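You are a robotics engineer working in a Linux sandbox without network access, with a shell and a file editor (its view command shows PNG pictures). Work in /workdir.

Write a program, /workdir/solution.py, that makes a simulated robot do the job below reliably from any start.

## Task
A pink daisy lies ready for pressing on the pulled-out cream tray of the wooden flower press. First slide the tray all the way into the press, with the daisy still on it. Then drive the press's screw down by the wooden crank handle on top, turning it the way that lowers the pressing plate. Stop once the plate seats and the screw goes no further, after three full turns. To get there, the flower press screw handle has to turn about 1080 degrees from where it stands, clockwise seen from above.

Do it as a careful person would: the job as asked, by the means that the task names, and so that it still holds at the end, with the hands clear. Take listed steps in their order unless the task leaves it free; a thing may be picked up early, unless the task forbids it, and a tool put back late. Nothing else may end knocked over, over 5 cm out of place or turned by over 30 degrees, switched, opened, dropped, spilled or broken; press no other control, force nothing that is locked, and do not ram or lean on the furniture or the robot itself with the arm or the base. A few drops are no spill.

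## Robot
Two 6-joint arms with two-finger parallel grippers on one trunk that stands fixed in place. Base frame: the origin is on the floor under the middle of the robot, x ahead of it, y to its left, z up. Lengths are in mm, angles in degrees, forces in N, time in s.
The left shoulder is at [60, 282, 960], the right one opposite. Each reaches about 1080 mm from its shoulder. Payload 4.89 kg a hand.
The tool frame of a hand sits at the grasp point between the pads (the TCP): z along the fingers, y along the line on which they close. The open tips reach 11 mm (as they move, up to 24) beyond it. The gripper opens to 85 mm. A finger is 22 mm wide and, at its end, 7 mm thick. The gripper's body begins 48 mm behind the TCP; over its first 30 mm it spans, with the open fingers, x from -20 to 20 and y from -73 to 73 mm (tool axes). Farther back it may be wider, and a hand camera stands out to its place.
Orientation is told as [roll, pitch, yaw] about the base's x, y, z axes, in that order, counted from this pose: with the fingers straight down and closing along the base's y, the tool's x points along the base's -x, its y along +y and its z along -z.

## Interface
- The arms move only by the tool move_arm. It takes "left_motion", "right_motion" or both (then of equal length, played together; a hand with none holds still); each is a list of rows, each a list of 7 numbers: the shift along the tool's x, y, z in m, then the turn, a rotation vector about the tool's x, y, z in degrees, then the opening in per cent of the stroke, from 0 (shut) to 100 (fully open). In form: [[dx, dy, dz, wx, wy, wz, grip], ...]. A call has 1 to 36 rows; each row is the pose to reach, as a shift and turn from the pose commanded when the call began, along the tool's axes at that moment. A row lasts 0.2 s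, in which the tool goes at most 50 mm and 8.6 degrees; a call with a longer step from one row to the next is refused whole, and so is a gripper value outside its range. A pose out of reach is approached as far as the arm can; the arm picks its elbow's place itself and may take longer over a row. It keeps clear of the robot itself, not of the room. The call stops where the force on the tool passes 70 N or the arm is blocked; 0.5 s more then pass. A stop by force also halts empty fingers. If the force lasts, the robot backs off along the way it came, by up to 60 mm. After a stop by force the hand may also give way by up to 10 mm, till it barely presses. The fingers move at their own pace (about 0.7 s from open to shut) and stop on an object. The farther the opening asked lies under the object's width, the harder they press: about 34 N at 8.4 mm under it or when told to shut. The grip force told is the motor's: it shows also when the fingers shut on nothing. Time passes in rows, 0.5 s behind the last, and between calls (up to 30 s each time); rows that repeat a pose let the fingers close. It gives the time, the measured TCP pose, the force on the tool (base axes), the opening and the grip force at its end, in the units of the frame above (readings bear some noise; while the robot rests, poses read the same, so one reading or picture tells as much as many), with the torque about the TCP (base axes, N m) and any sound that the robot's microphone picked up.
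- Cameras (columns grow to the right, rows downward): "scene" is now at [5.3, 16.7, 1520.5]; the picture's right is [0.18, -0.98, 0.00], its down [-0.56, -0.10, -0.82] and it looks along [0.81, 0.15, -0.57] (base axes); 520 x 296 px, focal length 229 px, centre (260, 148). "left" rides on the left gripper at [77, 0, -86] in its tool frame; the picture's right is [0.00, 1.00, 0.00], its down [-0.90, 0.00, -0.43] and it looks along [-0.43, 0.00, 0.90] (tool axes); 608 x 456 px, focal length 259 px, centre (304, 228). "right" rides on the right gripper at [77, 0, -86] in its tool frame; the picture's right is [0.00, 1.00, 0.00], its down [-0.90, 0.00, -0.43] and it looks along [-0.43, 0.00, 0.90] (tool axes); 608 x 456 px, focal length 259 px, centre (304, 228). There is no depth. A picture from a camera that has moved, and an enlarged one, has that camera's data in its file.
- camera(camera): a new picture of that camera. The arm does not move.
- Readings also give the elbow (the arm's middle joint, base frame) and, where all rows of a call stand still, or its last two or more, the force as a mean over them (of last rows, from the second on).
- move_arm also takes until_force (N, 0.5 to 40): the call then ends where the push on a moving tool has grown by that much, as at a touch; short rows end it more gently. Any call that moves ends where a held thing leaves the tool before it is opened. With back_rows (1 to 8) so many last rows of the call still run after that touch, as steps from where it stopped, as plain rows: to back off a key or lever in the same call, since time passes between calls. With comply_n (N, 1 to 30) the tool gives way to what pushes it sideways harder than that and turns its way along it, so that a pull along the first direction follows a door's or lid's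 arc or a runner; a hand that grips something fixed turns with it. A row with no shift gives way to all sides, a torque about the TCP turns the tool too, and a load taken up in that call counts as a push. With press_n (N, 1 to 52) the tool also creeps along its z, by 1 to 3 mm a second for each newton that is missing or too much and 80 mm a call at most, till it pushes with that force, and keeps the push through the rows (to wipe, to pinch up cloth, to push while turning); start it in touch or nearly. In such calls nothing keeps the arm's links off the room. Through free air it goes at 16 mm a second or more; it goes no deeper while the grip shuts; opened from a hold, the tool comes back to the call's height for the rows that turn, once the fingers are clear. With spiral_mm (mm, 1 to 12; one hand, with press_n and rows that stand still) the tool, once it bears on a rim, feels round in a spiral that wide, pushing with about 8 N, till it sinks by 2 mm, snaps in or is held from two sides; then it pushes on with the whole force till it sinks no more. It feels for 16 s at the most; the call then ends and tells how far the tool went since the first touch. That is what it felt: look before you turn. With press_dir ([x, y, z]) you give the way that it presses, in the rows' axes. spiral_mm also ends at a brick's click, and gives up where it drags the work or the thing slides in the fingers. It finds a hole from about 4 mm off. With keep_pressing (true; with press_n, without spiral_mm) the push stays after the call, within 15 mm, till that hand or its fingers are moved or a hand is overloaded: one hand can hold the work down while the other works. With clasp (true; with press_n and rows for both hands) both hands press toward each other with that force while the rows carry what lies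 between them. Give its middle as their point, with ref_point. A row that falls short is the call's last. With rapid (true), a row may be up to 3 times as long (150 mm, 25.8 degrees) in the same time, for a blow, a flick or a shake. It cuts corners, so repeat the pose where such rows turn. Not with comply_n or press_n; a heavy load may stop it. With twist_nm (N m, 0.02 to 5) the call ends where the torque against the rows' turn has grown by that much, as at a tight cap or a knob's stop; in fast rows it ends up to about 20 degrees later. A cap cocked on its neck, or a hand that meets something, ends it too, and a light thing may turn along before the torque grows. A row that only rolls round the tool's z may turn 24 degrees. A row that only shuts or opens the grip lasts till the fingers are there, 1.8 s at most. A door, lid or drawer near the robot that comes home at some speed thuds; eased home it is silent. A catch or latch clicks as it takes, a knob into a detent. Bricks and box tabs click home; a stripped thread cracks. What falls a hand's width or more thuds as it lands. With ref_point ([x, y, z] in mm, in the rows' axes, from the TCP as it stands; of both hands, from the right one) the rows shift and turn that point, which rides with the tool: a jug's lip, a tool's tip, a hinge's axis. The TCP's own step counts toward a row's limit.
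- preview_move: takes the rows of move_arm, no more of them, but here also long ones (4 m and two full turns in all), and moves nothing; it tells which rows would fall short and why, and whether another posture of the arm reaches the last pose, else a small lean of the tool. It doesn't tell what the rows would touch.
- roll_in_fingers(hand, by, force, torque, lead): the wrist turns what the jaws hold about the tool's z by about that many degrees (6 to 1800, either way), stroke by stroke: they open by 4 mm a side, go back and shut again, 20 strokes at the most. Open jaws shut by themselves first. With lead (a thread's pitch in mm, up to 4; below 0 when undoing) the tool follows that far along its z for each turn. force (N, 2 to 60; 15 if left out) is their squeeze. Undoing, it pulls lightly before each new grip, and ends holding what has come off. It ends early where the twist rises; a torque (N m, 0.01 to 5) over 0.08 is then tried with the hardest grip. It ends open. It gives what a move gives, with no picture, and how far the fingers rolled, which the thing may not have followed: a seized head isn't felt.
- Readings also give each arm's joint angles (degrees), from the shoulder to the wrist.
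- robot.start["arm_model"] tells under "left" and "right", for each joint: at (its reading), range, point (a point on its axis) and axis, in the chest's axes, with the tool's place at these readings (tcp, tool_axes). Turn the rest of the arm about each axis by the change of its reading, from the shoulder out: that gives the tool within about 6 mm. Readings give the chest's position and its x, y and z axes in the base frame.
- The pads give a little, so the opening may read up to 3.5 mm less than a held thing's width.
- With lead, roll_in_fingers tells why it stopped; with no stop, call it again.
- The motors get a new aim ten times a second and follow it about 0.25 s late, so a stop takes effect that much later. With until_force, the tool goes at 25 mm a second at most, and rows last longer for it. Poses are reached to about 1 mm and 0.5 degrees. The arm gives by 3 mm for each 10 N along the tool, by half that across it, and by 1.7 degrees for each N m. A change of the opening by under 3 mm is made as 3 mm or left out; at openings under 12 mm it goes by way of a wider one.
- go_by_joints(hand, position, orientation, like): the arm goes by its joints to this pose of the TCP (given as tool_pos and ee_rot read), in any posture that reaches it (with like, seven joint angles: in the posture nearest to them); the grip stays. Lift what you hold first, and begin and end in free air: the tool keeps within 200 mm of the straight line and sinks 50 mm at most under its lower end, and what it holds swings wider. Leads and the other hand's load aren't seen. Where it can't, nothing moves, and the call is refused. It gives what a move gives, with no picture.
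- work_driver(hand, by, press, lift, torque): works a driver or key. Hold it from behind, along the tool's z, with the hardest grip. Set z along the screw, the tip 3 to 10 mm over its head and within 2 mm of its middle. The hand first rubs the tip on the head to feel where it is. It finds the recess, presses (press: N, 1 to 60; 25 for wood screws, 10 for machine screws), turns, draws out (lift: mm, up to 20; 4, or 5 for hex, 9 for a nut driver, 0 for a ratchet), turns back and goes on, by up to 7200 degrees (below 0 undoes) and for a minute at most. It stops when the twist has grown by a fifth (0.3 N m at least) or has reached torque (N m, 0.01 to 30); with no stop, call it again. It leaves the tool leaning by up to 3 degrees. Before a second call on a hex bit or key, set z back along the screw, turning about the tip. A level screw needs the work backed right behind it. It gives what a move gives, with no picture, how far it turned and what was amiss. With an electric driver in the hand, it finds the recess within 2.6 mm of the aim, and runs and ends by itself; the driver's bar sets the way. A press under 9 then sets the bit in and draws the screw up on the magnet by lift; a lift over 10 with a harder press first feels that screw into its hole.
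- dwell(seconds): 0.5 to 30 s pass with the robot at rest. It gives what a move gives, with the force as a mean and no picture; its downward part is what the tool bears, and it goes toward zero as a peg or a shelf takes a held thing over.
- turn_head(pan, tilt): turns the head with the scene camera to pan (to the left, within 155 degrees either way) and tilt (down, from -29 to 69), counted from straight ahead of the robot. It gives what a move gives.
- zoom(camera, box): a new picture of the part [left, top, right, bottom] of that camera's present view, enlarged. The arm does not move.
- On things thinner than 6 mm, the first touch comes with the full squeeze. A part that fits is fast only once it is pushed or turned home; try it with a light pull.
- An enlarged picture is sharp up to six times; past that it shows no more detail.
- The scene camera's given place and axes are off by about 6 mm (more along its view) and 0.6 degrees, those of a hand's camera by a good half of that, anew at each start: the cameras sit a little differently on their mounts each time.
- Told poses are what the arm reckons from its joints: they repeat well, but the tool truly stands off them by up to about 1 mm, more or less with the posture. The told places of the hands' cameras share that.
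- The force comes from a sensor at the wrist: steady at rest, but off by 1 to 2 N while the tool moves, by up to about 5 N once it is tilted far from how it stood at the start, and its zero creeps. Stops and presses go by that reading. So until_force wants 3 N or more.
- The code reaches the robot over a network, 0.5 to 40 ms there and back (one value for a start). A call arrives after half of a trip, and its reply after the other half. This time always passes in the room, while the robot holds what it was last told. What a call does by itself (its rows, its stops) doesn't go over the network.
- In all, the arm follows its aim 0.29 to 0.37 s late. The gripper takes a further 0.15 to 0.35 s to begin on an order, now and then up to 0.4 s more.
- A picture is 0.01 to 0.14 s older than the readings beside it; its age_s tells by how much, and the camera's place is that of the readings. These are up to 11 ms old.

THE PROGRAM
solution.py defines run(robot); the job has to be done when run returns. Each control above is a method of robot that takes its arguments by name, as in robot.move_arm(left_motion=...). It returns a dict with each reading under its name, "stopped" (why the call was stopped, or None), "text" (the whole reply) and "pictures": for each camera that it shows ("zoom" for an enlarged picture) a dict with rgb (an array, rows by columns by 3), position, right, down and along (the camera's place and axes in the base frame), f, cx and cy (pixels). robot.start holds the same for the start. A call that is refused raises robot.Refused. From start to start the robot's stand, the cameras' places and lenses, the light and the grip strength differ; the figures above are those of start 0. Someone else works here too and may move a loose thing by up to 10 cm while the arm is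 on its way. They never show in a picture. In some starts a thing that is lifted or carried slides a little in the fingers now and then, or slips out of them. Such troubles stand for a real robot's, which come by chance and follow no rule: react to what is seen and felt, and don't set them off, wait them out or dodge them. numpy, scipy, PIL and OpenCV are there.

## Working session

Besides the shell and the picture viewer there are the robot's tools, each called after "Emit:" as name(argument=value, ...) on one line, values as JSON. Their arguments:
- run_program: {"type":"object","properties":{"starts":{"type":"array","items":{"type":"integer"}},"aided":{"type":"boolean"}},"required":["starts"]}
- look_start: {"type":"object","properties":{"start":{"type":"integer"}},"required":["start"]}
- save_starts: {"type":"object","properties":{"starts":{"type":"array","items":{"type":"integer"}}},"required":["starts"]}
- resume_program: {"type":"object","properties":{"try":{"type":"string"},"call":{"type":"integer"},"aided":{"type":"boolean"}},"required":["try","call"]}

Start 0 reads:
t: 0.0
left_tool_pos: [482.2, 285.5, 1225.7]
left_ee_rot: [0.0, 0.0, 0.0]
left_force: [0.0, 0.0, 0.0]
left_wrist_torque: [0.0, 0.0, 0.0]
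left_width: 85.1
left_grip_force: 0.0
left_joint angles: [0.1, -8.1, 0.0, 85.3, 77.1, 90.0, 0.1]
left_elbow: [-0.1, 413.0, 1381.1]
right_tool_pos: [352.0, -163.3, 1311.8]
right_ee_rot: [0.1, 0.1, 0.0]
right_force: [0.0, 0.0, 0.0]
right_wrist_torque: [0.0, 0.0, 0.0]
right_width: 85.1
right_grip_force: 0.1
right_joint angles: [21.1, -11.5, 0.0, 74.6, 63.1, 89.9, 21.1]
right_elbow: [-21.9, -444.2, 1376.0]
chest position: [-0.0, 0.0, 959.9]
chest axes: [[1.0, 0.0, 0.0], [0.0, 1.0, 0.0], [0.0, 0.0, 1.0]]
head pan, tilt: [10.3, 35.0]
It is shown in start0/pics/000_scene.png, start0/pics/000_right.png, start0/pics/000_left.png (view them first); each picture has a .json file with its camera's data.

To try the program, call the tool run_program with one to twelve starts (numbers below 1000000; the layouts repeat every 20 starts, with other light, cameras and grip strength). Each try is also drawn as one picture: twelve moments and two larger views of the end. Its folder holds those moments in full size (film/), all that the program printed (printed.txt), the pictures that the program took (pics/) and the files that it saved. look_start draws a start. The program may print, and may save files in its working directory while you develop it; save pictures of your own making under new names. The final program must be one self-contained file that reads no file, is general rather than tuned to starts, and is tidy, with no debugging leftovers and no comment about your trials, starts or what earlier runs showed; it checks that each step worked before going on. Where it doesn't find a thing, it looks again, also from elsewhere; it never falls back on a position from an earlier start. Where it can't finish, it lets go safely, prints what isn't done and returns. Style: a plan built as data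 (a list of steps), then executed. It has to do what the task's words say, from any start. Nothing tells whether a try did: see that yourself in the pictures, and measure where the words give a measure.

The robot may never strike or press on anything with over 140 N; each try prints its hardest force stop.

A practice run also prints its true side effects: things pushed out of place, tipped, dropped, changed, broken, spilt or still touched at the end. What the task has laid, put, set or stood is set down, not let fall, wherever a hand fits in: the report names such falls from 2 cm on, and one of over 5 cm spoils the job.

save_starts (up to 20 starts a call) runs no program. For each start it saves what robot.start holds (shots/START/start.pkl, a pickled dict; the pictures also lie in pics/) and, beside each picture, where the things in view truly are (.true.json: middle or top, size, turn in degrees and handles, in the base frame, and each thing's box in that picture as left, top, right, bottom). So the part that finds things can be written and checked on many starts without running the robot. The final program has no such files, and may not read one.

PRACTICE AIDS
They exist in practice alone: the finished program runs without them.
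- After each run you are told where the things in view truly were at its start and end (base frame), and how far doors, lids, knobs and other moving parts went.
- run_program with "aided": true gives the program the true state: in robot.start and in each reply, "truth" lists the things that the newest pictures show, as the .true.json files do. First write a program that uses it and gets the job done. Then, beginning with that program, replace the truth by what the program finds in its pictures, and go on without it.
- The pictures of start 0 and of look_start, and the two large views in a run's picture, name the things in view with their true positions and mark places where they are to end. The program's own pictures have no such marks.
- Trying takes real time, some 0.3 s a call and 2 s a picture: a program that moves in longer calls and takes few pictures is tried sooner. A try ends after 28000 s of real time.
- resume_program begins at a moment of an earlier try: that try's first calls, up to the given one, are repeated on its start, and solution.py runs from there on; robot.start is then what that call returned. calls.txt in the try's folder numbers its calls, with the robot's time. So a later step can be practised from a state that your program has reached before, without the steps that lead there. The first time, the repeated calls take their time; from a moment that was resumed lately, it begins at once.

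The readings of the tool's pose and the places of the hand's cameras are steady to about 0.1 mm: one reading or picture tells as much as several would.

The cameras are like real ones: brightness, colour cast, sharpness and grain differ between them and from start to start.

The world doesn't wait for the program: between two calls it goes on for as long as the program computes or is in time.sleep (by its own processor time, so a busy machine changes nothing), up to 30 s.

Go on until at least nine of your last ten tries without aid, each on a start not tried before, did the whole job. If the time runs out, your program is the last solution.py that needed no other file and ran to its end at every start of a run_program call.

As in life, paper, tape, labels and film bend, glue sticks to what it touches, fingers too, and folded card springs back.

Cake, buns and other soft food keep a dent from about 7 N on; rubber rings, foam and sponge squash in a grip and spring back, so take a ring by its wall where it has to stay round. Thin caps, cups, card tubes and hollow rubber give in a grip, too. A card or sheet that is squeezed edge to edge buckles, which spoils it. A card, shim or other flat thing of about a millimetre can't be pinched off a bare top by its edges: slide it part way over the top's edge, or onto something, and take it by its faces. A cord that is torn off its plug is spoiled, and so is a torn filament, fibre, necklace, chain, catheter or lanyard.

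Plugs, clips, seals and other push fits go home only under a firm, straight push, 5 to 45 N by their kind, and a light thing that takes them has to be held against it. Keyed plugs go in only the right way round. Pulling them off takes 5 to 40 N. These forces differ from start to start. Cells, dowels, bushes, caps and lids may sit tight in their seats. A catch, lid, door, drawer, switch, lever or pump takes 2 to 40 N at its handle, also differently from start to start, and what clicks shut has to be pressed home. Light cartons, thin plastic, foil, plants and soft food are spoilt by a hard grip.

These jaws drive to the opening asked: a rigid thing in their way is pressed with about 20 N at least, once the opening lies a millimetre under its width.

```bash
cd /workdir; ls -laR . | head -50; cat start0/pics/*.json; nproc; free -g; python3 -V
```

```text
.:
total 16
drwxr-xr-x  4 agent agent 4096 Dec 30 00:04 .
drwxr-xr-x 22 root  root  4096 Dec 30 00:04 ..
drwxr-xr-x  2 agent agent 4096 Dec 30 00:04 pics
drwxr-xr-x  3 agent agent 4096 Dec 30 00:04 start0

./pics:
total 8
drwxr-xr-x 2 agent agent 4096 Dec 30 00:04 .
drwxr-xr-x 4 agent agent 4096 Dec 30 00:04 ..

./start0:
total 12
drwxr-xr-x 3 agent agent 4096 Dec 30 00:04 .
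drwxr-xr-x 4 agent agent 4096 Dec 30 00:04 ..
drwxr-xr-x 2 agent agent 4096 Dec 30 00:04 pics

./start0/pics:
total 1024
drwxr-xr-x 2 agent agent   4096 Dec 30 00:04 .
drwxr-xr-x 3 agent agent   4096 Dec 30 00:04 ..
-rw-r--r-- 1 agent agent    194 Jan  1  1970 000_left.json
-rw-r--r-- 1 agent agent 352236 Jan  1  1970 000_left.png
-rw-r--r-- 1 agent agent    190 Jan  1  1970 000_right.json
-rw-r--r-- 1 agent agent 412661 Jan  1  1970 000_right.png
-rw-r--r-- 1 agent agent    192 Jan  1  1970 000_scene.json
-rw-r--r-- 1 agent agent 260952 Jan  1  1970 000_scene.png
{"position": [404.3, 285.4, 1312.1], "right": [0.0012, 1.0, 0.0001], "down": [0.9026, -0.0012, 0.4304], "along": [0.4304, -0.0004, -0.9026], "f": 259.2, "cx": 304.0, "cy": 228.0, "age_s": 0.017}{"position": [275.7, -163.3, 1397.9], "right": [0.0018, 1.0, 0.0023], "down": [0.9028, -0.0026, 0.43], "along": [0.43, 0.0012, -0.9028], "f": 259.2, "cx": 304.0, "cy": 228.0, "age_s": 0.032}{"position": [5.3, 16.7, 1520.5], "right": [0.1795, -0.9838, 0.0], "down": [-0.5641, -0.103, -0.8192], "along": [0.8059, 0.1471, -0.5734], "f": 229.1, "cx": 260.0, "cy": 148.0, "age_s": 0.031}2
               total        used        free      shared  buff/cache   available
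Mem:               3           0           3           0           0           3
Swap:              0           0           0
Python 3.13.15
```

View /workdir/start0/pics/000_scene.png

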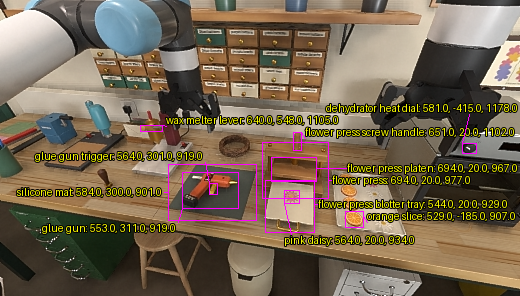

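View /workdir/start0/pics/000_right.png

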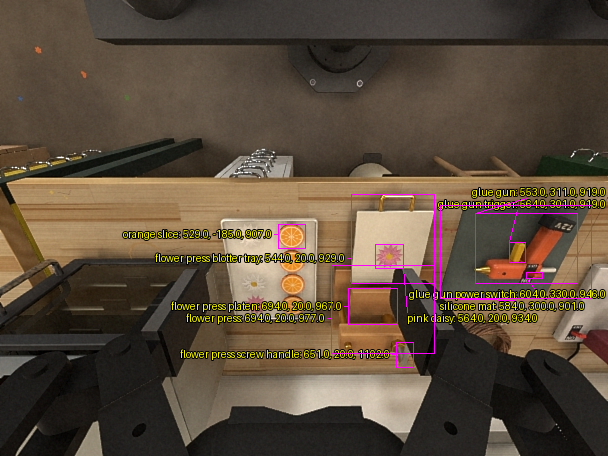

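View /workdir/start0/pics/000_left.png

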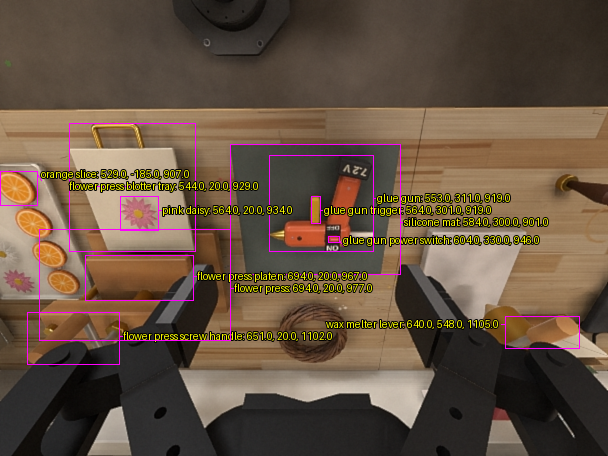

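Emit:
save_starts(starts=[0,1,2,3,4,5,6,7,8,9,10,11,12,13,14,15,16,17,18,19])

```text
shots/0: start.pkl, pics/000_scene.true.json, pics/000_right.true.json, pics/000_left.true.json
shots/1: start.pkl, pics/000_scene.true.json, pics/000_right.true.json, pics/000_left.true.json
shots/2: start.pkl, pics/000_scene.true.json, pics/000_right.true.json, pics/000_left.true.json
shots/3: start.pkl, pics/000_scene.true.json, pics/000_right.true.json, pics/000_left.true.json
shots/4: start.pkl, pics/000_scene.true.json, pics/000_right.true.json, pics/000_left.true.json
shots/5: start.pkl, pics/000_scene.true.json, pics/000_right.true.json, pics/000_left.true.json
shots/6: start.pkl, pics/000_scene.true.json, pics/000_right.true.json, pics/000_left.true.json
shots/7: start.pkl, pics/000_scene.true.json, pics/000_right.true.json, pics/000_left.true.json
shots/8: start.pkl, pics/000_scene.true.json, pics/000_right.true.json, pics/000_left.true.json
shots/9: start.pkl, pics/000_scene.true.json, pics/000_right.true.json, pics/000_left.true.json
shots/10: start.pkl, pics/000_scene.true.json, pics/000_right.true.json, pics/000_left.true.json
shots/11: start.pkl, pics/000_scene.true.json, pics/000_right.true.json, pics/000_left.true.json
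shots/12: start.pkl, pics/000_scene.true.json, pics/000_right.true.json, pics/000_left.true.json
shots/13: start.pkl, pics/000_scene.true.json, pics/000_right.true.json, pics/000_left.true.json
shots/14: start.pkl, pics/000_scene.true.json, pics/000_right.true.json, pics/000_left.true.json
shots/15: start.pkl, pics/000_scene.true.json, pics/000_right.true.json, pics/000_left.true.json
shots/16: start.pkl, pics/000_scene.true.json, pics/000_right.true.json, pics/000_left.true.json
shots/17: start.pkl, pics/000_scene.true.json, pics/000_right.true.json, pics/000_left.true.json
shots/18: start.pkl, pics/000_scene.true.json, pics/000_right.true.json, pics/000_left.true.json
shots/19: start.pkl, pics/000_scene.true.json, pics/000_right.true.json, pics/000_left.true.json
```

```bash
cd /workdir; ls shots/0 shots/0/pics; cat shots/0/pics/000_scene.true.json; python3 -c "
import pickle
d=pickle.load(open('shots/0/start.pkl','rb'))
for k,v in d.items():
    if k=='pictures':
        for c,p in v.items(): print(c,{a:(b if a!='rgb' else b.shape) for a,b in p.items()})
    else: print(k,repr(v))
"
```

```text
shots/0:
pics
start.pkl

shots/0/pics:
000_left.json
000_left.png
000_left.true.json
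000_right.json
000_right.png
000_right.true.json
000_scene.json
000_scene.png
000_scene.true.json
{"time_s": 0.0, "things": [{"name": "flower press blotter tray", "centre": [544.0, 20.0, 929.0], "handles": [[434.0, 20.0, 929.0]], "moves": "slides", "axis": [-1.0, 0.0, 0.0], "now": 130.0, "shut_open": [0.0, 130.0], "box": [265, 180, 314, 232]}, {"name": "flower press screw handle", "centre": [651.0, 20.0, 1102.0], "handles": [[634.0, 20.0, 1116.0]], "moves": "turns", "axis": [0.0, 0.0, -1.0], "pivot": [694.0, 20.0, 1071.0], "now": 0.0, "shut_open": [0.0, 1080.0], "box": [293, 132, 301, 150]}, {"name": "glue gun power switch", "centre": [604.0, 330.0, 946.0], "handles": [[601.0, 330.0, 952.0]], "moves": "turns", "axis": [0.0, 1.0, 0.0], "pivot": [608.0, 330.0, 935.0], "now": -22.0, "shut_open": [-22.0, 22.0]}, {"name": "glue gun trigger", "centre": [564.0, 301.0, 919.0], "handles": [[564.0, 294.0, 919.0]], "moves": "slides", "axis": [0.0, 1.0, 0.0], "now": -0.0, "shut_open": [0.0, 12.0], "box": [209, 183, 217, 194]}, {"name": "glue gun", "centre": [553.0, 311.0, 919.0], "size": [178.0, 150.0, 32.0], "yaw": -90.0, "tilt": 0, "foot_top_z": [903.0, 935.0], "box": [182, 172, 238, 208]}, {"name": "wax melter lever", "centre": [640.0, 548.0, 1105.0], "handles": [[629.0, 548.0, 1111.0]], "moves": "turns", "axis": [0.0, -1.0, 0.0], "pivot": [704.0, 548.0, 1073.0], "now": -0.0, "shut_open": [0.0, 35.0], "box": [140, 125, 162, 131]}, {"name": "silicone mat", "centre": [584.0, 300.0, 901.0], "size": [260.0, 240.0, 3.0], "yaw": -90.0, "tilt": 0, "foot_top_z": [900.0, 903.0], "box": [168, 164, 256, 220]}, {"name": "dehydrator heat dial", "centre": [581.0, -415.0, 1178.0], "handles": [[578.0, -415.0, 1178.0]], "moves": "turns", "axis": [1.0, 0.0, 0.0], "pivot": [594.0, -415.0, 1178.0],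 "now": 0.0, "shut_open": [0.0, 120.0], "box": [462, 143, 476, 153]}, {"name": "pink daisy", "centre": [564.0, 20.0, 934.0], "size": [55.0, 55.0, 4.0], "yaw": -180.0, "tilt": 0, "foot_top_z": [932.0, 936.0], "box": [284, 190, 299, 203]}, {"name": "flower press platen", "centre": [694.0, 20.0, 967.0], "moves": "slides", "axis": [0.0, 0.0, -1.0], "now": 0.0, "shut_open": [0.0, 24.0], "box": [271, 157, 316, 181]}, {"name": "flower press", "centre": [694.0, 20.0, 977.0], "size": [220.0, 180.0, 155.0], "yaw": -90.0, "tilt": 0, "foot_top_z": [900.0, 1055.0], "box": [262, 142, 328, 198]}, {"name": "orange slice", "centre": [529.0, -185.0, 907.0], "size": [56.0, 56.0, 7.0], "yaw": -180.0, "tilt": 0, "foot_top_z": [904.0, 911.0], "box": [345, 211, 363, 227]}]}stopped None
text 't: 0.0\nleft_tool_pos: [482.2, 285.5, 1225.7]\nleft_ee_rot: [0.0, 0.0, 0.0]\nleft_force: [0.0, 0.0, 0.0]\nleft_wrist_torque: [0.0, 0.0, 0.0]\nleft_width: 85.1\nleft_grip_force: 0.0\nleft_joint angles: [0.1, -8.1, 0.0, 85.3, 77.1, 90.0, 0.1]\nleft_elbow: [-0.1, 413.0, 1381.1]\nright_tool_pos: [352.0, -163.3, 1311.8]\nright_ee_rot: [0.1, 0.1, 0.0]\nright_force: [0.0, 0.0, 0.0]\nright_wrist_torque: [0.0, 0.0, 0.0]\nright_width: 85.1\nright_grip_force: 0.1\nright_joint angles: [21.1, -11.5, 0.0, 74.6, 63.1, 89.9, 21.1]\nright_elbow: [-21.9, -444.2, 1376.0]\nchest position: [-0.0, 0.0, 959.9]\nchest axes: [[1.0, 0.0, 0.0], [0.0, 1.0, 0.0], [0.0, 0.0, 1.0]]\nhead pan, tilt: [10.3, 35.0]'
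t 0.0
left_tool_pos [482.2, 285.5, 1225.7]
left_ee_rot [0.0, 0.0, 0.0]
left_force [0.0, 0.0, 0.0]
left_wrist_torque [0.0, 0.0, 0.0]
left_width 85.1
left_grip_force 0.0
left_joint angles [0.1, -8.1, 0.0, 85.3, 77.1, 90.0, 0.1]
left_elbow [-0.1, 413.0, 1381.1]
right_tool_pos [352.0, -163.3, 1311.8]
right_ee_rot [0.1, 0.1, 0.0]
right_force [0.0, 0.0, 0.0]
right_wrist_torque [0.0, 0.0, 0.0]
right_width 85.1
right_grip_force 0.1
right_joint angles [21.1, -11.5, 0.0, 74.6, 63.1, 89.9, 21.1]
right_elbow [-21.9, -444.2, 1376.0]
chest position [-0.0, 0.0, 959.9]
chest axes [[1.0, 0.0, 0.0], [0.0, 1.0, 0.0], [0.0, 0.0, 1.0]]
head pan, tilt [10.3, 35.0]
scene {'position': array([   5.3,   16.7, 1520.5]), 'right': array([ 0.1795, -0.9838,  0.    ]), 'down': array([-0.5641, -0.103 , -0.8192]), 'along': array([ 0.8059,  0.1471, -0.5734]), 'f': 229.1, 'cx': 260.0, 'cy': 148.0, 'age_s': 0.031, 'rgb': (296, 520, 3)}
right {'position': array([ 275.7, -163.3, 1397.9]), 'right': array([0.0018, 1.    , 0.0023]), 'down': array([ 0.9028, -0.0026,  0.43  ]), 'along': array([ 0.43  ,  0.0012, -0.9028]), 'f': 259.2, 'cx': 304.0, 'cy': 228.0, 'age_s': 0.032, 'rgb': (456, 608, 3)}
left {'position': array([ 404.3,  285.4, 1312.1]), 'right': array([1.2e-03, 1.0e+00, 1.0e-04]), 'down': array([ 0.9026, -0.0012,  0.4304]), 'along': array([ 4.304e-01, -4.000e-04, -9.026e-01]), 'f': 259.2, 'cx': 304.0, 'cy': 228.0, 'age_s': 0.017, 'rgb': (456, 608, 3)}
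arm_model {'left': {'at': [0.06, -8.09, 0.0, 85.25, 77.14, 89.98, 0.06], 'range': [[-170.0, 170.0], [-95.0, 112.0], [0.0, 0.0], [2.0, 164.0], [-66.0, 273.0], [-170.0, 170.0], [-175.0, 175.0]], 'point': [[60.0, 420.0, 0.0], [59.9, 282.0, 0.0], [59.9, 282.0, 0.0], [0.2, 413.1, 420.8], [382.4, 412.7, 507.9], [382.2, 285.7, 507.9], [482.2, 285.5, 407.8]], 'axis': [[0.0, 0.0, -1.0], [0.0011, 1.0, 0.0], [0.0, 0.0, 0.0], [0.0011, 1.0, 0.0], [-0.0011, -1.0, 0.0], [1.0, -0.0011, -0.0004], [0.0004, 0.0003, 1.0]], 'slides': [False, False, False, False, False, False, False], 'tcp': [482.1, 285.5, 265.8], 'tool_axes': [[-1.0, 0.0001, 0.0004], [0.0001, 1.0, -0.0003], [-0.0004, -0.0003, -1.0]]}, 'right': {'at': [21.07, -11.5, 0.0, 74.58, 63.07, 89.87, 21.12], 'range': [[-170.0, 170.0], [-95.0, 112.0], [0.0, 0.0], [2.0, 164.0], [-66.0, 273.0], [-170.0, 170.0], [-175.0, 175.0]], 'point': [[60.0, -420.0, 0.0], [10.4, -291.2, 0.0], [10.4, -291.2, 0.0], [-21.6, -443.9, 416.5], [304.6, -318.3, 593.9], [258.9, -199.8, 593.9], [352.1, -163.6, 493.9]], 'axis': [[0.0, 0.0, 1.0], [-0.3595, 0.9332, 0.0], [0.0, 0.0, 0.0], [-0.3595, 0.9332, 0.0], [0.3595, -0.9332, 0.0], [-0.9332, -0.3595, 0.0002], [-0.001, 0.002, -1.0]], 'slides': [False, False, False, False, False, False, False], 'tcp': [352.0, -163.3, 351.9], 'tool_axes': [[-1.0, 0.0008, 0.001], [0.0008, 1.0, 0.002], [-0.001, 0.002, -1.0]]}}
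```

```bash
cd /workdir; python3 -c "
import pickle,json
for s in range(20):
    d=pickle.load(open(f'shots/{s}/start.pkl','rb'))
    T={}
    for c in ['scene','left','right']:
        for t in json.load(open(f'shots/{s}/pics/000_{c}.true.json'))['things']: T[t['name']]=t
    print('---',s,'L',d['left_tool_pos'],d['left_ee_rot'],'R',d['right_tool_pos'],d['right_ee_rot'],'head',d['head pan, tilt'], d['chest position'], d['pictures']['scene']['position'],d['pictures']['scene']['f'],d['pictures']['left']['f'],d['pictures']['right']['f'])
    for n in T:
        if 'flower press' in n or 'daisy' in n: print('   ',{k:v for k,v in T[n].items() if k not in('box','moves','tilt')})
    print('    others',[(n,T[n]['centre']) for n in T if not('flower press' in n or 'daisy' in n)])
"
```

```text
--- 0 L [482.2, 285.5, 1225.7] [0.0, 0.0, 0.0] R [352.0, -163.3, 1311.8] [0.1, 0.1, 0.0] head [10.3, 35.0] [-0.0, 0.0, 959.9] [   5.3   16.7 1520.5] 229.1 259.2 259.2
    {'name': 'flower press blotter tray', 'centre': [544.0, 20.0, 929.0], 'handles': [[434.0, 20.0, 929.0]], 'axis': [-1.0, 0.0, 0.0], 'now': 130.0, 'shut_open': [0.0, 130.0]}
    {'name': 'flower press screw handle', 'centre': [651.0, 20.0, 1102.0], 'handles': [[634.0, 20.0, 1116.0]], 'axis': [0.0, 0.0, -1.0], 'pivot': [694.0, 20.0, 1071.0], 'now': 0.0, 'shut_open': [0.0, 1080.0]}
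    {'name': 'pink daisy', 'centre': [564.0, 20.0, 934.0], 'size': [55.0, 55.0, 4.0], 'yaw': -180.0, 'foot_top_z': [932.0, 936.0]}
    {'name': 'flower press platen', 'centre': [694.0, 20.0, 967.0], 'axis': [0.0, 0.0, -1.0], 'now': 0.0, 'shut_open': [0.0, 24.0]}
    {'name': 'flower press', 'centre': [694.0, 20.0, 977.0], 'size': [220.0, 180.0, 155.0], 'yaw': -90.0, 'foot_top_z': [900.0, 1055.0]}
    others [('glue gun power switch', [604.0, 330.0, 946.0]), ('glue gun trigger', [564.0, 301.0, 919.0]), ('glue gun', [553.0, 311.0, 919.0]), ('wax melter lever', [640.0, 548.0, 1105.0]), ('silicone mat', [584.0, 300.0, 901.0]), ('dehydrator heat dial', [581.0, -415.0, 1178.0]), ('orange slice', [529.0, -185.0, 907.0])]
--- 1 L [352.9, 160.7, 1322.6] [0.0, 0.0, -0.1] R [371.2, -113.0, 1259.2] [0.0, 0.0, -0.1] head [29.2, 47.4] [-0.1, 0.0, 959.9] [ -11.4   41.7 1499.1] 210.1 259.2 259.2
    {'name': 'flower press blotter tray', 'centre': [594.0, 70.0, 929.0], 'handles': [[484.0, 70.0, 929.0]], 'axis': [-1.0, 0.0, 0.0], 'now': 130.0, 'shut_open': [0.0, 130.0]}
    {'name': 'flower press screw handle', 'centre': [701.0, 70.0, 1102.0], 'handles': [[684.0, 70.0, 1116.0]], 'axis': [0.0, 0.0, -1.0], 'pivot': [744.0, 70.0, 1071.0], 'now': 0.0, 'shut_open': [0.0, 1080.0]}
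    {'name': 'white daisy', 'centre': [579.0, -225.0, 906.0], 'size': [55.0, 55.0, 4.0], 'yaw': -164.0, 'foot_top_z': [904.0, 908.0]}
    {'name': 'pink daisy', 'centre': [614.0, 70.0, 934.0], 'size': [55.0, 55.0, 4.0], 'yaw': 180.0, 'foot_top_z': [932.0, 936.0]}
    others [('orange slice', [642.0, -135.0, 907.0])]
--- 2 L [353.4, 160.2, 1323.0] [0.0, 0.0, 0.0] R [371.0, -113.0, 1302.1] [0.2, 0.1, 0.1] head [-18.5, 30.1] [0.1, -0.0, 960.1] [   4.6  -30.2 1528.7] 216.2 259.2 259.2
    {'name': 'flower press blotter tray', 'centre': [644.0, 20.0, 929.0], 'handles': [[534.0, 20.0, 929.0]], 'axis': [-1.0, 0.0, 0.0], 'now': 130.0, 'shut_open': [0.0, 130.0]}
    {'name': 'flower press screw handle', 'centre': [751.0, 20.0, 1102.0], 'handles': [[734.0, 20.0, 1116.0]], 'axis': [0.0, 0.0, -1.0], 'pivot': [794.0, 20.0, 1071.0], 'now': 0.0, 'shut_open': [0.0, 1080.0]}
    others []
--- 3 L [363.3, 136.2, 1275.0] [0.0, 0.0, 0.0] R [438.0, -182.3, 1259.3] [0.0, 0.0, -0.1] head [21.3, 32.1] [-0.0, -0.1, 960.0] [   2.    34.3 1525.2] 189.7 259.2 259.2
    {'name': 'flower press blotter tray', 'centre': [594.0, 20.0, 929.0], 'handles': [[484.0, 20.0, 929.0]], 'axis': [-1.0, 0.0, 0.0], 'now': 130.0, 'shut_open': [0.0, 130.0]}
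    {'name': 'flower press screw handle', 'centre': [701.0, 20.0, 1102.0], 'handles': [[684.0, 20.0, 1116.0]], 'axis': [0.0, 0.0, -1.0], 'pivot': [744.0, 20.0, 1071.0], 'now': 0.0, 'shut_open': [0.0, 1080.0]}
    {'name': 'white daisy', 'centre': [579.0, -275.0, 906.0], 'size': [55.0, 55.0, 4.0], 'yaw': -164.0, 'foot_top_z': [904.0, 908.0]}
    {'name': 'pink daisy', 'centre': [614.0, 20.0, 934.0], 'size': [55.0, 55.0, 4.0], 'yaw': 180.0, 'foot_top_z': [932.0, 936.0]}
    others [('dehydrator heat dial', [631.0, -415.0, 1178.0]), ('orange slice', [705.0, -185.0, 907.0]), ('white dish', [674.0, -230.0, 906.0])]
--- 4 L [441.2, 174.3, 1225.9] [0.0, 0.0, 0.0] R [373.8, -104.1, 1292.3] [0.0, 0.0, 0.0] head [11.2, 33.3] [0.0, 0.0, 960.0] [   6.1   18.2 1523.2] 197.1 259.2 259.2
    {'name': 'flower press blotter tray', 'centre': [544.0, 20.0, 929.0], 'handles': [[434.0, 20.0, 929.0]], 'axis': [-1.0, 0.0, 0.0], 'now': 130.0, 'shut_open': [0.0, 130.0]}
    {'name': 'flower press screw handle', 'centre': [651.0, 20.0, 1102.0], 'handles': [[634.0, 20.0, 1116.0]], 'axis': [0.0, 0.0, -1.0], 'pivot': [694.0, 20.0, 1071.0], 'now': 0.0, 'shut_open': [0.0, 1080.0]}
    {'name': 'pink daisy', 'centre': [564.0, 20.0, 934.0], 'size': [55.0, 55.0, 4.0], 'yaw': 180.0, 'foot_top_z': [932.0, 936.0]}
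    {'name': 'flower press platen', 'centre': [694.0, 20.0, 967.0], 'axis': [0.0, 0.0, -1.0], 'now': 0.0, 'shut_open': [0.0, 24.0]}
    {'name': 'flower press', 'centre': [694.0, 20.0, 977.0], 'size': [220.0, 180.0, 155.0], 'yaw': -90.0, 'foot_top_z': [900.0, 1055.0]}
    others [('glue gun trigger', [564.0, 301.0, 919.0]), ('glue gun power switch', [604.0, 330.0, 946.0]), ('glue gun', [553.0, 311.0, 919.0]), ('silicone mat', [584.0, 300.0, 901.0]), ('dehydrator heat dial', [581.0, -415.0, 1178.0]), ('orange slice', [592.0, -185.0, 907.0]), ('wax melter lever', [640.0, 548.0, 1105.0])]
--- 5 L [332.8, 200.0, 1318.9] [0.0, -0.1, -0.1] R [376.3, -94.5, 1275.0] [0.1, 0.0, -0.1] head [3.0, 39.0] [-0.0, 0.1, 960.0] [   4.1    4.7 1514.1] 197.6 259.2 259.2
    {'name': 'flower press blotter tray', 'centre': [594.0, 70.0, 929.0], 'handles': [[484.0, 70.0, 929.0]], 'axis': [-1.0, 0.0, 0.0], 'now': 130.0, 'shut_open': [0.0, 130.0]}
    {'name': 'flower press screw handle', 'centre': [701.0, 70.0, 1102.0], 'handles': [[684.0, 70.0, 1116.0]], 'axis': [0.0, 0.0, -1.0], 'pivot': [744.0, 70.0, 1071.0], 'now': 0.0, 'shut_open': [0.0, 1080.0]}
    {'name': 'white daisy', 'centre': [579.0, -225.0, 906.0], 'size': [55.0, 55.0, 4.0], 'yaw': -164.0, 'foot_top_z': [904.0, 908.0]}
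    {'name': 'pink daisy', 'centre': [614.0, 70.0, 934.0], 'size': [55.0, 55.0, 4.0], 'yaw': 180.0, 'foot_top_z': [932.0, 936.0]}
    others [('dehydrator heat dial', [631.0, -365.0, 1178.0]), ('orange slice', [579.0, -135.0, 907.0])]
--- 6 L [358.1, 149.0, 1281.4] [0.0, 0.0, -0.2] R [455.3, -133.5, 1226.5] [0.0, -0.1, 0.0] head [-2.8, 38.7] [-0.0, -0.1, 959.9] [   4.4   -4.4 1514.6] 203.3 259.2 259.2
    {'name': 'flower press blotter tray', 'centre': [644.0, 20.0, 929.0], 'handles': [[534.0, 20.0, 929.0]], 'axis': [-1.0, 0.0, 0.0], 'now': 130.0, 'shut_open': [0.0, 130.0]}
    {'name': 'flower press screw handle', 'centre': [751.0, 20.0, 1102.0], 'handles': [[734.0, 20.0, 1116.0]], 'axis': [0.0, 0.0, -1.0], 'pivot': [794.0, 20.0, 1071.0], 'now': 0.0, 'shut_open': [0.0, 1080.0]}
    {'name': 'pink daisy', 'centre': [664.0, 20.0, 934.0], 'size': [55.0, 55.0, 4.0], 'yaw': 180.0, 'foot_top_z': [932.0, 936.0]}
    {'name': 'white daisy', 'centre': [629.0, -275.0, 906.0], 'size': [55.0, 55.0, 4.0], 'yaw': -164.0, 'foot_top_z': [904.0, 908.0]}
    others [('dehydrator heat dial', [681.0, -415.0, 1178.0]), ('orange slice', [755.0, -185.0, 907.0]), ('white dish', [724.0, -230.0, 906.0])]
--- 7 L [445.5, 164.2, 1226.2] [0.0, 0.0, 0.0] R [502.8, -248.4, 1226.2] [0.1, -0.1, -0.1] head [-18.8, 37.4] [-0.0, 0.2, 960.1] [ 5.0000e-01 -2.9400e+01  1.5167e+03] 215.0 259.2 259.2
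    {'name': 'flower press blotter tray', 'centre': [594.0, 20.0, 929.0], 'handles': [[484.0, 20.0, 929.0]], 'axis': [-1.0, 0.0, 0.0], 'now': 130.0, 'shut_open': [0.0, 130.0]}
    {'name': 'flower press screw handle', 'centre': [701.0, 20.0, 1102.0], 'handles': [[684.0, 20.0, 1116.0]], 'axis': [0.0, 0.0, -1.0], 'pivot': [744.0, 20.0, 1071.0], 'now': 0.0, 'shut_open': [0.0, 1080.0]}
    {'name': 'white daisy', 'centre': [705.0, -275.0, 906.0], 'size': [55.0, 55.0, 4.0], 'yaw': 98.0, 'foot_top_z': [904.0, 908.0]}
    {'name': 'pink daisy', 'centre': [614.0, 20.0, 934.0], 'size': [55.0, 55.0, 4.0], 'yaw': 180.0, 'foot_top_z': [932.0, 936.0]}
    others [('dehydrator heat dial', [631.0, -415.0, 1178.0]), ('orange slice', [705.0, -185.0, 907.0]), ('dehydrator door', [634.0, -523.0, 1024.0]), ('white dish', [674.0, -230.0, 906.0]), ('glue gun trigger', [614.0, 301.0, 919.0]), ('glue gun', [603.0, 311.0, 919.0]), ('silicone mat', [634.0, 300.0, 901.0]), ('dehydrator top tray', [778.0, -510.0, 1083.0]), ('dehydrator', [784.0, -510.0, 1060.0])]
--- 8 L [355.0, 155.9, 1283.5] [0.0, 0.0, -0.1] R [512.6, -226.9, 1225.9] [0.0, -0.1, -0.1] head [11.4, 40.3] [0.1, 0.0, 960.0] [1.5000e+00 1.7600e+01 1.5121e+03] 226.2 259.2 259.2
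    {'name': 'flower press blotter tray', 'centre': [544.0, 20.0, 929.0], 'handles': [[434.0, 20.0, 929.0]], 'axis': [-1.0, 0.0, 0.0], 'now': 130.0, 'shut_open': [0.0, 130.0]}
    {'name': 'flower press screw handle', 'centre': [651.0, 20.0, 1102.0], 'handles': [[634.0, 20.0, 1116.0]], 'axis': [0.0, 0.0, -1.0], 'pivot': [694.0, 20.0, 1071.0], 'now': 0.0, 'shut_open': [0.0, 1080.0]}
    {'name': 'white daisy', 'centre': [655.0, -275.0, 906.0], 'size': [55.0, 55.0, 4.0], 'yaw': 98.0, 'foot_top_z': [904.0, 908.0]}
    {'name': 'pink daisy', 'centre': [564.0, 20.0, 934.0], 'size': [55.0, 55.0, 4.0], 'yaw': 180.0, 'foot_top_z': [932.0, 936.0]}
    {'name': 'flower press platen', 'centre': [694.0, 20.0, 967.0], 'axis': [0.0, 0.0, -1.0], 'now': 0.0, 'shut_open': [0.0, 24.0]}
    others [('dehydrator heat dial', [581.0, -415.0, 1178.0]), ('orange slice', [718.0, -185.0, 907.0]), ('white dish', [624.0, -230.0, 906.0]), ('dehydrator door', [584.0, -523.0, 1024.0]), ('dehydrator top tray', [728.0, -510.0, 1083.0]), ('dehydrator', [734.0, -510.0, 1060.0])]
--- 9 L [334.5, 196.3, 1320.6] [0.0, 0.0, 0.0] R [379.8, -80.6, 1303.5] [0.0, 0.0, 0.0] head [-12.4, 42.8] [-0.0, -0.1, 960.0] [-8.0000e-01 -1.8800e+01  1.5081e+03] 197.5 259.2 259.2
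    {'name': 'flower press blotter tray', 'centre': [594.0, 70.0, 929.0], 'handles': [[484.0, 70.0, 929.0]], 'axis': [-1.0, 0.0, 0.0], 'now': 130.0, 'shut_open': [0.0, 130.0]}
    {'name': 'flower press screw handle', 'centre': [701.0, 70.0, 1102.0], 'handles': [[684.0, 70.0, 1116.0]], 'axis': [0.0, 0.0, -1.0], 'pivot': [744.0, 70.0, 1071.0], 'now': 0.0, 'shut_open': [0.0, 1080.0]}
    others [('dehydrator heat dial', [631.0, -365.0, 1178.0]), ('orange slice', [579.0, -135.0, 907.0])]
--- 10 L [339.8, 187.7, 1305.7] [0.0, 0.1, 0.1] R [362.1, -141.0, 1328.2] [0.2, 0.1, -0.1] head [-1.3, 36.2] [-0.0, -0.1, 960.0] [   6.    -2.1 1518.5] 216.0 259.2 259.2
    {'name': 'flower press blotter tray', 'centre': [644.0, 20.0, 929.0], 'handles': [[534.0, 20.0, 929.0]], 'axis': [-1.0, 0.0, 0.0], 'now': 130.0, 'shut_open': [0.0, 130.0]}
    {'name': 'flower press screw handle', 'centre': [751.0, 20.0, 1102.0], 'handles': [[734.0, 20.0, 1116.0]], 'axis': [0.0, 0.0, -1.0], 'pivot': [794.0, 20.0, 1071.0], 'now': 0.0, 'shut_open': [0.0, 1080.0]}
    others [('dehydrator heat dial', [681.0, -415.0, 1178.0])]
--- 11 L [353.6, 159.9, 1291.9] [0.0, 0.0, 0.0] R [372.0, -110.5, 1262.5] [0.0, 0.0, -0.1] head [17.7, 40.1] [-0.2, 0.2, 960.0] [-8.0000e-01  2.7300e+01  1.5123e+03] 227.7 259.2 259.2
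    {'name': 'flower press blotter tray', 'centre': [594.0, 20.0, 929.0], 'handles': [[484.0, 20.0, 929.0]], 'axis': [-1.0, 0.0, 0.0], 'now': 130.0, 'shut_open': [0.0, 130.0]}
    {'name': 'flower press screw handle', 'centre': [701.0, 20.0, 1102.0], 'handles': [[684.0, 20.0, 1116.0]], 'axis': [0.0, 0.0, -1.0], 'pivot': [744.0, 20.0, 1071.0], 'now': 0.0, 'shut_open': [0.0, 1080.0]}
    {'name': 'pink daisy', 'centre': [614.0, 20.0, 934.0], 'size': [55.0, 55.0, 4.0], 'yaw': 180.0, 'foot_top_z': [932.0, 936.0]}
    {'name': 'white daisy', 'centre': [579.0, -275.0, 906.0], 'size': [55.0, 55.0, 4.0], 'yaw': -164.0, 'foot_top_z': [904.0, 908.0]}
    others [('dehydrator heat dial', [631.0, -415.0, 1178.0]), ('orange slice', [579.0, -185.0, 907.0])]
--- 12 L [341.5, 185.3, 1291.5] [0.0, 0.0, 0.0] R [362.7, -137.6, 1323.0] [0.0, 0.0, 0.0] head [-20.1, 42.7] [0.0, -0.0, 960.0] [  -3.9  -30.  1508.4] 226.2 259.2 259.2
    {'name': 'flower press blotter tray', 'centre': [544.0, 20.0, 929.0], 'handles': [[434.0, 20.0, 929.0]], 'axis': [-1.0, 0.0, 0.0], 'now': 130.0, 'shut_open': [0.0, 130.0]}
    {'name': 'flower press screw handle', 'centre': [651.0, 20.0, 1102.0], 'handles': [[634.0, 20.0, 1116.0]], 'axis': [0.0, 0.0, -1.0], 'pivot': [694.0, 20.0, 1071.0], 'now': 0.0, 'shut_open': [0.0, 1080.0]}
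    others [('dehydrator heat dial', [581.0, -415.0, 1178.0]), ('glue gun trigger', [564.0, 301.0, 919.0])]
--- 13 L [319.3, 220.8, 1346.0] [0.0, -0.1, 0.0] R [371.0, -114.6, 1306.0] [0.0, 0.1, 0.0] head [10.9, 43.5] [-0.1, 0.1, 960.0] [-8.0000e-01  1.6400e+01  1.5071e+03] 195.2 259.2 259.2
    {'name': 'flower press blotter tray', 'centre': [594.0, 70.0, 929.0], 'handles': [[484.0, 70.0, 929.0]], 'axis': [-1.0, 0.0, 0.0], 'now': 130.0, 'shut_open': [0.0, 130.0]}
    {'name': 'flower press screw handle', 'centre': [701.0, 70.0, 1102.0], 'handles': [[684.0, 70.0, 1116.0]], 'axis': [0.0, 0.0, -1.0], 'pivot': [744.0, 70.0, 1071.0], 'now': 0.0, 'shut_open': [0.0, 1080.0]}
    others [('dehydrator heat dial', [631.0, -365.0, 1178.0])]
--- 14 L [499.5, 254.1, 1225.8] [-0.1, 0.1, 0.0] R [358.4, -148.8, 1279.7] [0.2, 0.0, 0.0] head [19.2, 41.6] [-0.0, 0.0, 960.2] [  -2.6   29.1 1510.1] 178.9 259.2 259.2
    {'name': 'flower press blotter tray', 'centre': [644.0, 20.0, 929.0], 'handles': [[534.0, 20.0, 929.0]], 'axis': [-1.0, 0.0, 0.0], 'now': 130.0, 'shut_open': [0.0, 130.0]}
    {'name': 'flower press screw handle', 'centre': [751.0, 20.0, 1102.0], 'handles': [[734.0, 20.0, 1116.0]], 'axis': [0.0, 0.0, -1.0], 'pivot': [794.0, 20.0, 1071.0], 'now': 0.0, 'shut_open': [0.0, 1080.0]}
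    {'name': 'pink daisy', 'centre': [664.0, 20.0, 934.0], 'size': [55.0, 55.0, 4.0], 'yaw': -180.0, 'foot_top_z': [932.0, 936.0]}
    others [('glue gun trigger', [664.0, 301.0, 919.0]), ('glue gun power switch', [704.0, 330.0, 946.0]), ('glue gun', [653.0, 311.0, 919.0]), ('silicone mat', [684.0, 300.0, 901.0]), ('wax melter lever', [740.0, 548.0, 1105.0]), ('dehydrator heat dial', [681.0, -415.0, 1178.0])]
--- 15 L [364.2, 133.5, 1305.8] [0.0, 0.0, 0.0] R [347.1, -172.8, 1307.9] [0.1, 0.0, 0.0] head [1.8, 34.1] [0.0, 0.0, 960.1] [   7.3    2.9 1521.9] 210.2 259.2 259.2
    {'name': 'flower press blotter tray', 'centre': [594.0, 20.0, 929.0], 'handles': [[484.0, 20.0, 929.0]], 'axis': [-1.0, 0.0, 0.0], 'now': 130.0, 'shut_open': [0.0, 130.0]}
    {'name': 'flower press screw handle', 'centre': [701.0, 20.0, 1102.0], 'handles': [[684.0, 20.0, 1116.0]], 'axis': [0.0, 0.0, -1.0], 'pivot': [744.0, 20.0, 1071.0], 'now': 0.0, 'shut_open': [0.0, 1080.0]}
    others []
--- 16 L [363.2, 135.9, 1282.2] [0.0, 0.2, 0.0] R [447.2, -158.6, 1226.5] [0.0, -0.1, 0.0] head [-14.1, 30.6] [0.1, 0.0, 960.1] [   6.3  -23.2 1527.7] 237.3 259.2 259.2
    {'name': 'flower press blotter tray', 'centre': [644.0, 20.0, 929.0], 'handles': [[534.0, 20.0, 929.0]], 'axis': [-1.0, 0.0, 0.0], 'now': 130.0, 'shut_open': [0.0, 130.0]}
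    {'name': 'flower press screw handle', 'centre': [751.0, 20.0, 1102.0], 'handles': [[734.0, 20.0, 1116.0]], 'axis': [0.0, 0.0, -1.0], 'pivot': [794.0, 20.0, 1071.0], 'now': 0.0, 'shut_open': [0.0, 1080.0]}
    {'name': 'white daisy', 'centre': [629.0, -275.0, 906.0], 'size': [55.0, 55.0, 4.0], 'yaw': -164.0, 'foot_top_z': [904.0, 908.0]}
    {'name': 'pink daisy', 'centre': [664.0, 20.0, 934.0], 'size': [55.0, 55.0, 4.0], 'yaw': 180.0, 'foot_top_z': [932.0, 936.0]}
    others [('dehydrator heat dial', [681.0, -415.0, 1178.0]), ('orange slice', [755.0, -185.0, 907.0]), ('white dish', [724.0, -230.0, 906.0])]
--- 17 L [413.6, 232.4, 1265.0] [0.0, 0.0, -0.1] R [355.0, -156.0, 1280.2] [0.1, 0.1, 0.0] head [-10.6, 37.0] [-0.0, 0.1, 960.1] [   4.   -16.9 1517.3] 208.5 259.2 259.2
    {'name': 'flower press blotter tray', 'centre': [594.0, 20.0, 929.0], 'handles': [[484.0, 20.0, 929.0]], 'axis': [-1.0, 0.0, 0.0], 'now': 130.0, 'shut_open': [0.0, 130.0]}
    {'name': 'flower press screw handle', 'centre': [701.0, 20.0, 1102.0], 'handles': [[684.0, 20.0, 1116.0]], 'axis': [0.0, 0.0, -1.0], 'pivot': [744.0, 20.0, 1071.0], 'now': 0.0, 'shut_open': [0.0, 1080.0]}
    {'name': 'pink daisy', 'centre': [614.0, 20.0, 934.0], 'size': [55.0, 55.0, 4.0], 'yaw': -180.0, 'foot_top_z': [932.0, 936.0]}
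    others [('dehydrator heat dial', [631.0, -415.0, 1178.0]), ('glue gun trigger', [614.0, 301.0, 919.0]), ('glue gun power switch', [654.0, 330.0, 946.0]), ('glue gun', [603.0, 311.0, 919.0]), ('silicone mat', [634.0, 300.0, 901.0]), ('orange slice', [579.0, -185.0, 907.0]), ('wax melter lever', [690.0, 548.0, 1105.0])]
--- 18 L [511.7, 229.0, 1226.1] [0.0, 0.0, 0.0] R [357.3, -150.8, 1272.2] [0.2, 0.0, 0.0] head [0.4, 36.4] [-0.1, 0.1, 960.0] [5.9000e+00 6.0000e-01 1.5182e+03] 221.5 259.2 259.2
    {'name': 'flower press blotter tray', 'centre': [594.0, 20.0, 929.0], 'handles': [[484.0, 20.0, 929.0]], 'axis': [-1.0, 0.0, 0.0], 'now': 130.0, 'shut_open': [0.0, 130.0]}
    {'name': 'flower press screw handle', 'centre': [701.0, 20.0, 1102.0], 'handles': [[684.0, 20.0, 1116.0]], 'axis': [0.0, 0.0, -1.0], 'pivot': [744.0, 20.0, 1071.0], 'now': 0.0, 'shut_open': [0.0, 1080.0]}
    {'name': 'pink daisy', 'centre': [614.0, 20.0, 934.0], 'size': [55.0, 55.0, 4.0], 'yaw': -180.0, 'foot_top_z': [932.0, 936.0]}
    {'name': 'flower press platen', 'centre': [744.0, 20.0, 967.0], 'axis': [0.0, 0.0, -1.0], 'now': 0.0, 'shut_open': [0.0, 24.0]}
    {'name': 'flower press', 'centre': [744.0, 20.0, 977.0], 'size': [220.0, 180.0, 155.0], 'yaw': -90.0, 'foot_top_z': [900.0, 1055.0]}
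    {'name': 'white daisy', 'centre': [579.0, -275.0, 906.0], 'size': [55.0, 55.0, 4.0], 'yaw': -164.0, 'foot_top_z': [904.0, 908.0]}
    others [('glue gun power switch', [654.0, 330.0, 946.0]), ('glue gun trigger', [614.0, 301.0, 919.0]), ('glue gun', [603.0, 311.0, 919.0]), ('silicone mat', [634.0, 300.0, 901.0]), ('wax melter lever', [690.0, 548.0, 1105.0]), ('dehydrator heat dial', [631.0, -415.0, 1178.0]), ('orange slice', [579.0, -185.0, 907.0])]
--- 19 L [430.7, 199.1, 1261.6] [0.0, 0.0, 0.0] R [510.1, -231.0, 1226.3] [0.1, -0.1, 0.0] head [-7.9, 34.3] [-0.1, -0.0, 959.9] [   6.4  -12.8 1521.7] 213.0 259.2 259.2
    {'name': 'flower press blotter tray', 'centre': [594.0, 20.0, 929.0], 'handles': [[484.0, 20.0, 929.0]], 'axis': [-1.0, 0.0, 0.0], 'now': 130.0, 'shut_open': [0.0, 130.0]}
    {'name': 'flower press screw handle', 'centre': [701.0, 20.0, 1102.0], 'handles': [[684.0, 20.0, 1116.0]], 'axis': [0.0, 0.0, -1.0], 'pivot': [744.0, 20.0, 1071.0], 'now': 0.0, 'shut_open': [0.0, 1080.0]}
    {'name': 'white daisy', 'centre': [705.0, -275.0, 906.0], 'size': [55.0, 55.0, 4.0], 'yaw': 98.0, 'foot_top_z': [904.0, 908.0]}
    {'name': 'pink daisy', 'centre': [768.0, -275.0, 906.0], 'size': [55.0, 55.0, 4.0], 'yaw': 82.0, 'foot_top_z': [904.0, 908.0]}
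    others [('dehydrator heat dial', [631.0, -415.0, 1178.0]), ('orange slice', [768.0, -185.0, 907.0]), ('white dish', [674.0, -230.0, 906.0]), ('dehydrator door', [634.0, -523.0, 1024.0]), ('glue gun trigger', [614.0, 301.0, 919.0]), ('glue gun power switch', [654.0, 330.0, 946.0]), ('dehydrator top tray', [778.0, -510.0, 1083.0])]
```

```bash
cd /workdir; mkdir -p work; python3 -c "
from PIL import Image, ImageDraw
import pickle
for k in range(2):
    M=Image.new('RGB',(520*3,296*4))
    for i in range(10):
        s=k*10+i
        d=pickle.load(open(f'shots/{s}/start.pkl','rb'))
        im=Image.fromarray(d['pictures']['scene']['rgb']); ImageDraw.Draw(im).text((3,3),str(s),fill='yellow')
        M.paste(im,((i%3)*520,(i//3)*296))
    M.save(f'work/scenes{k}.png')
"
```

```text
(no output)
```

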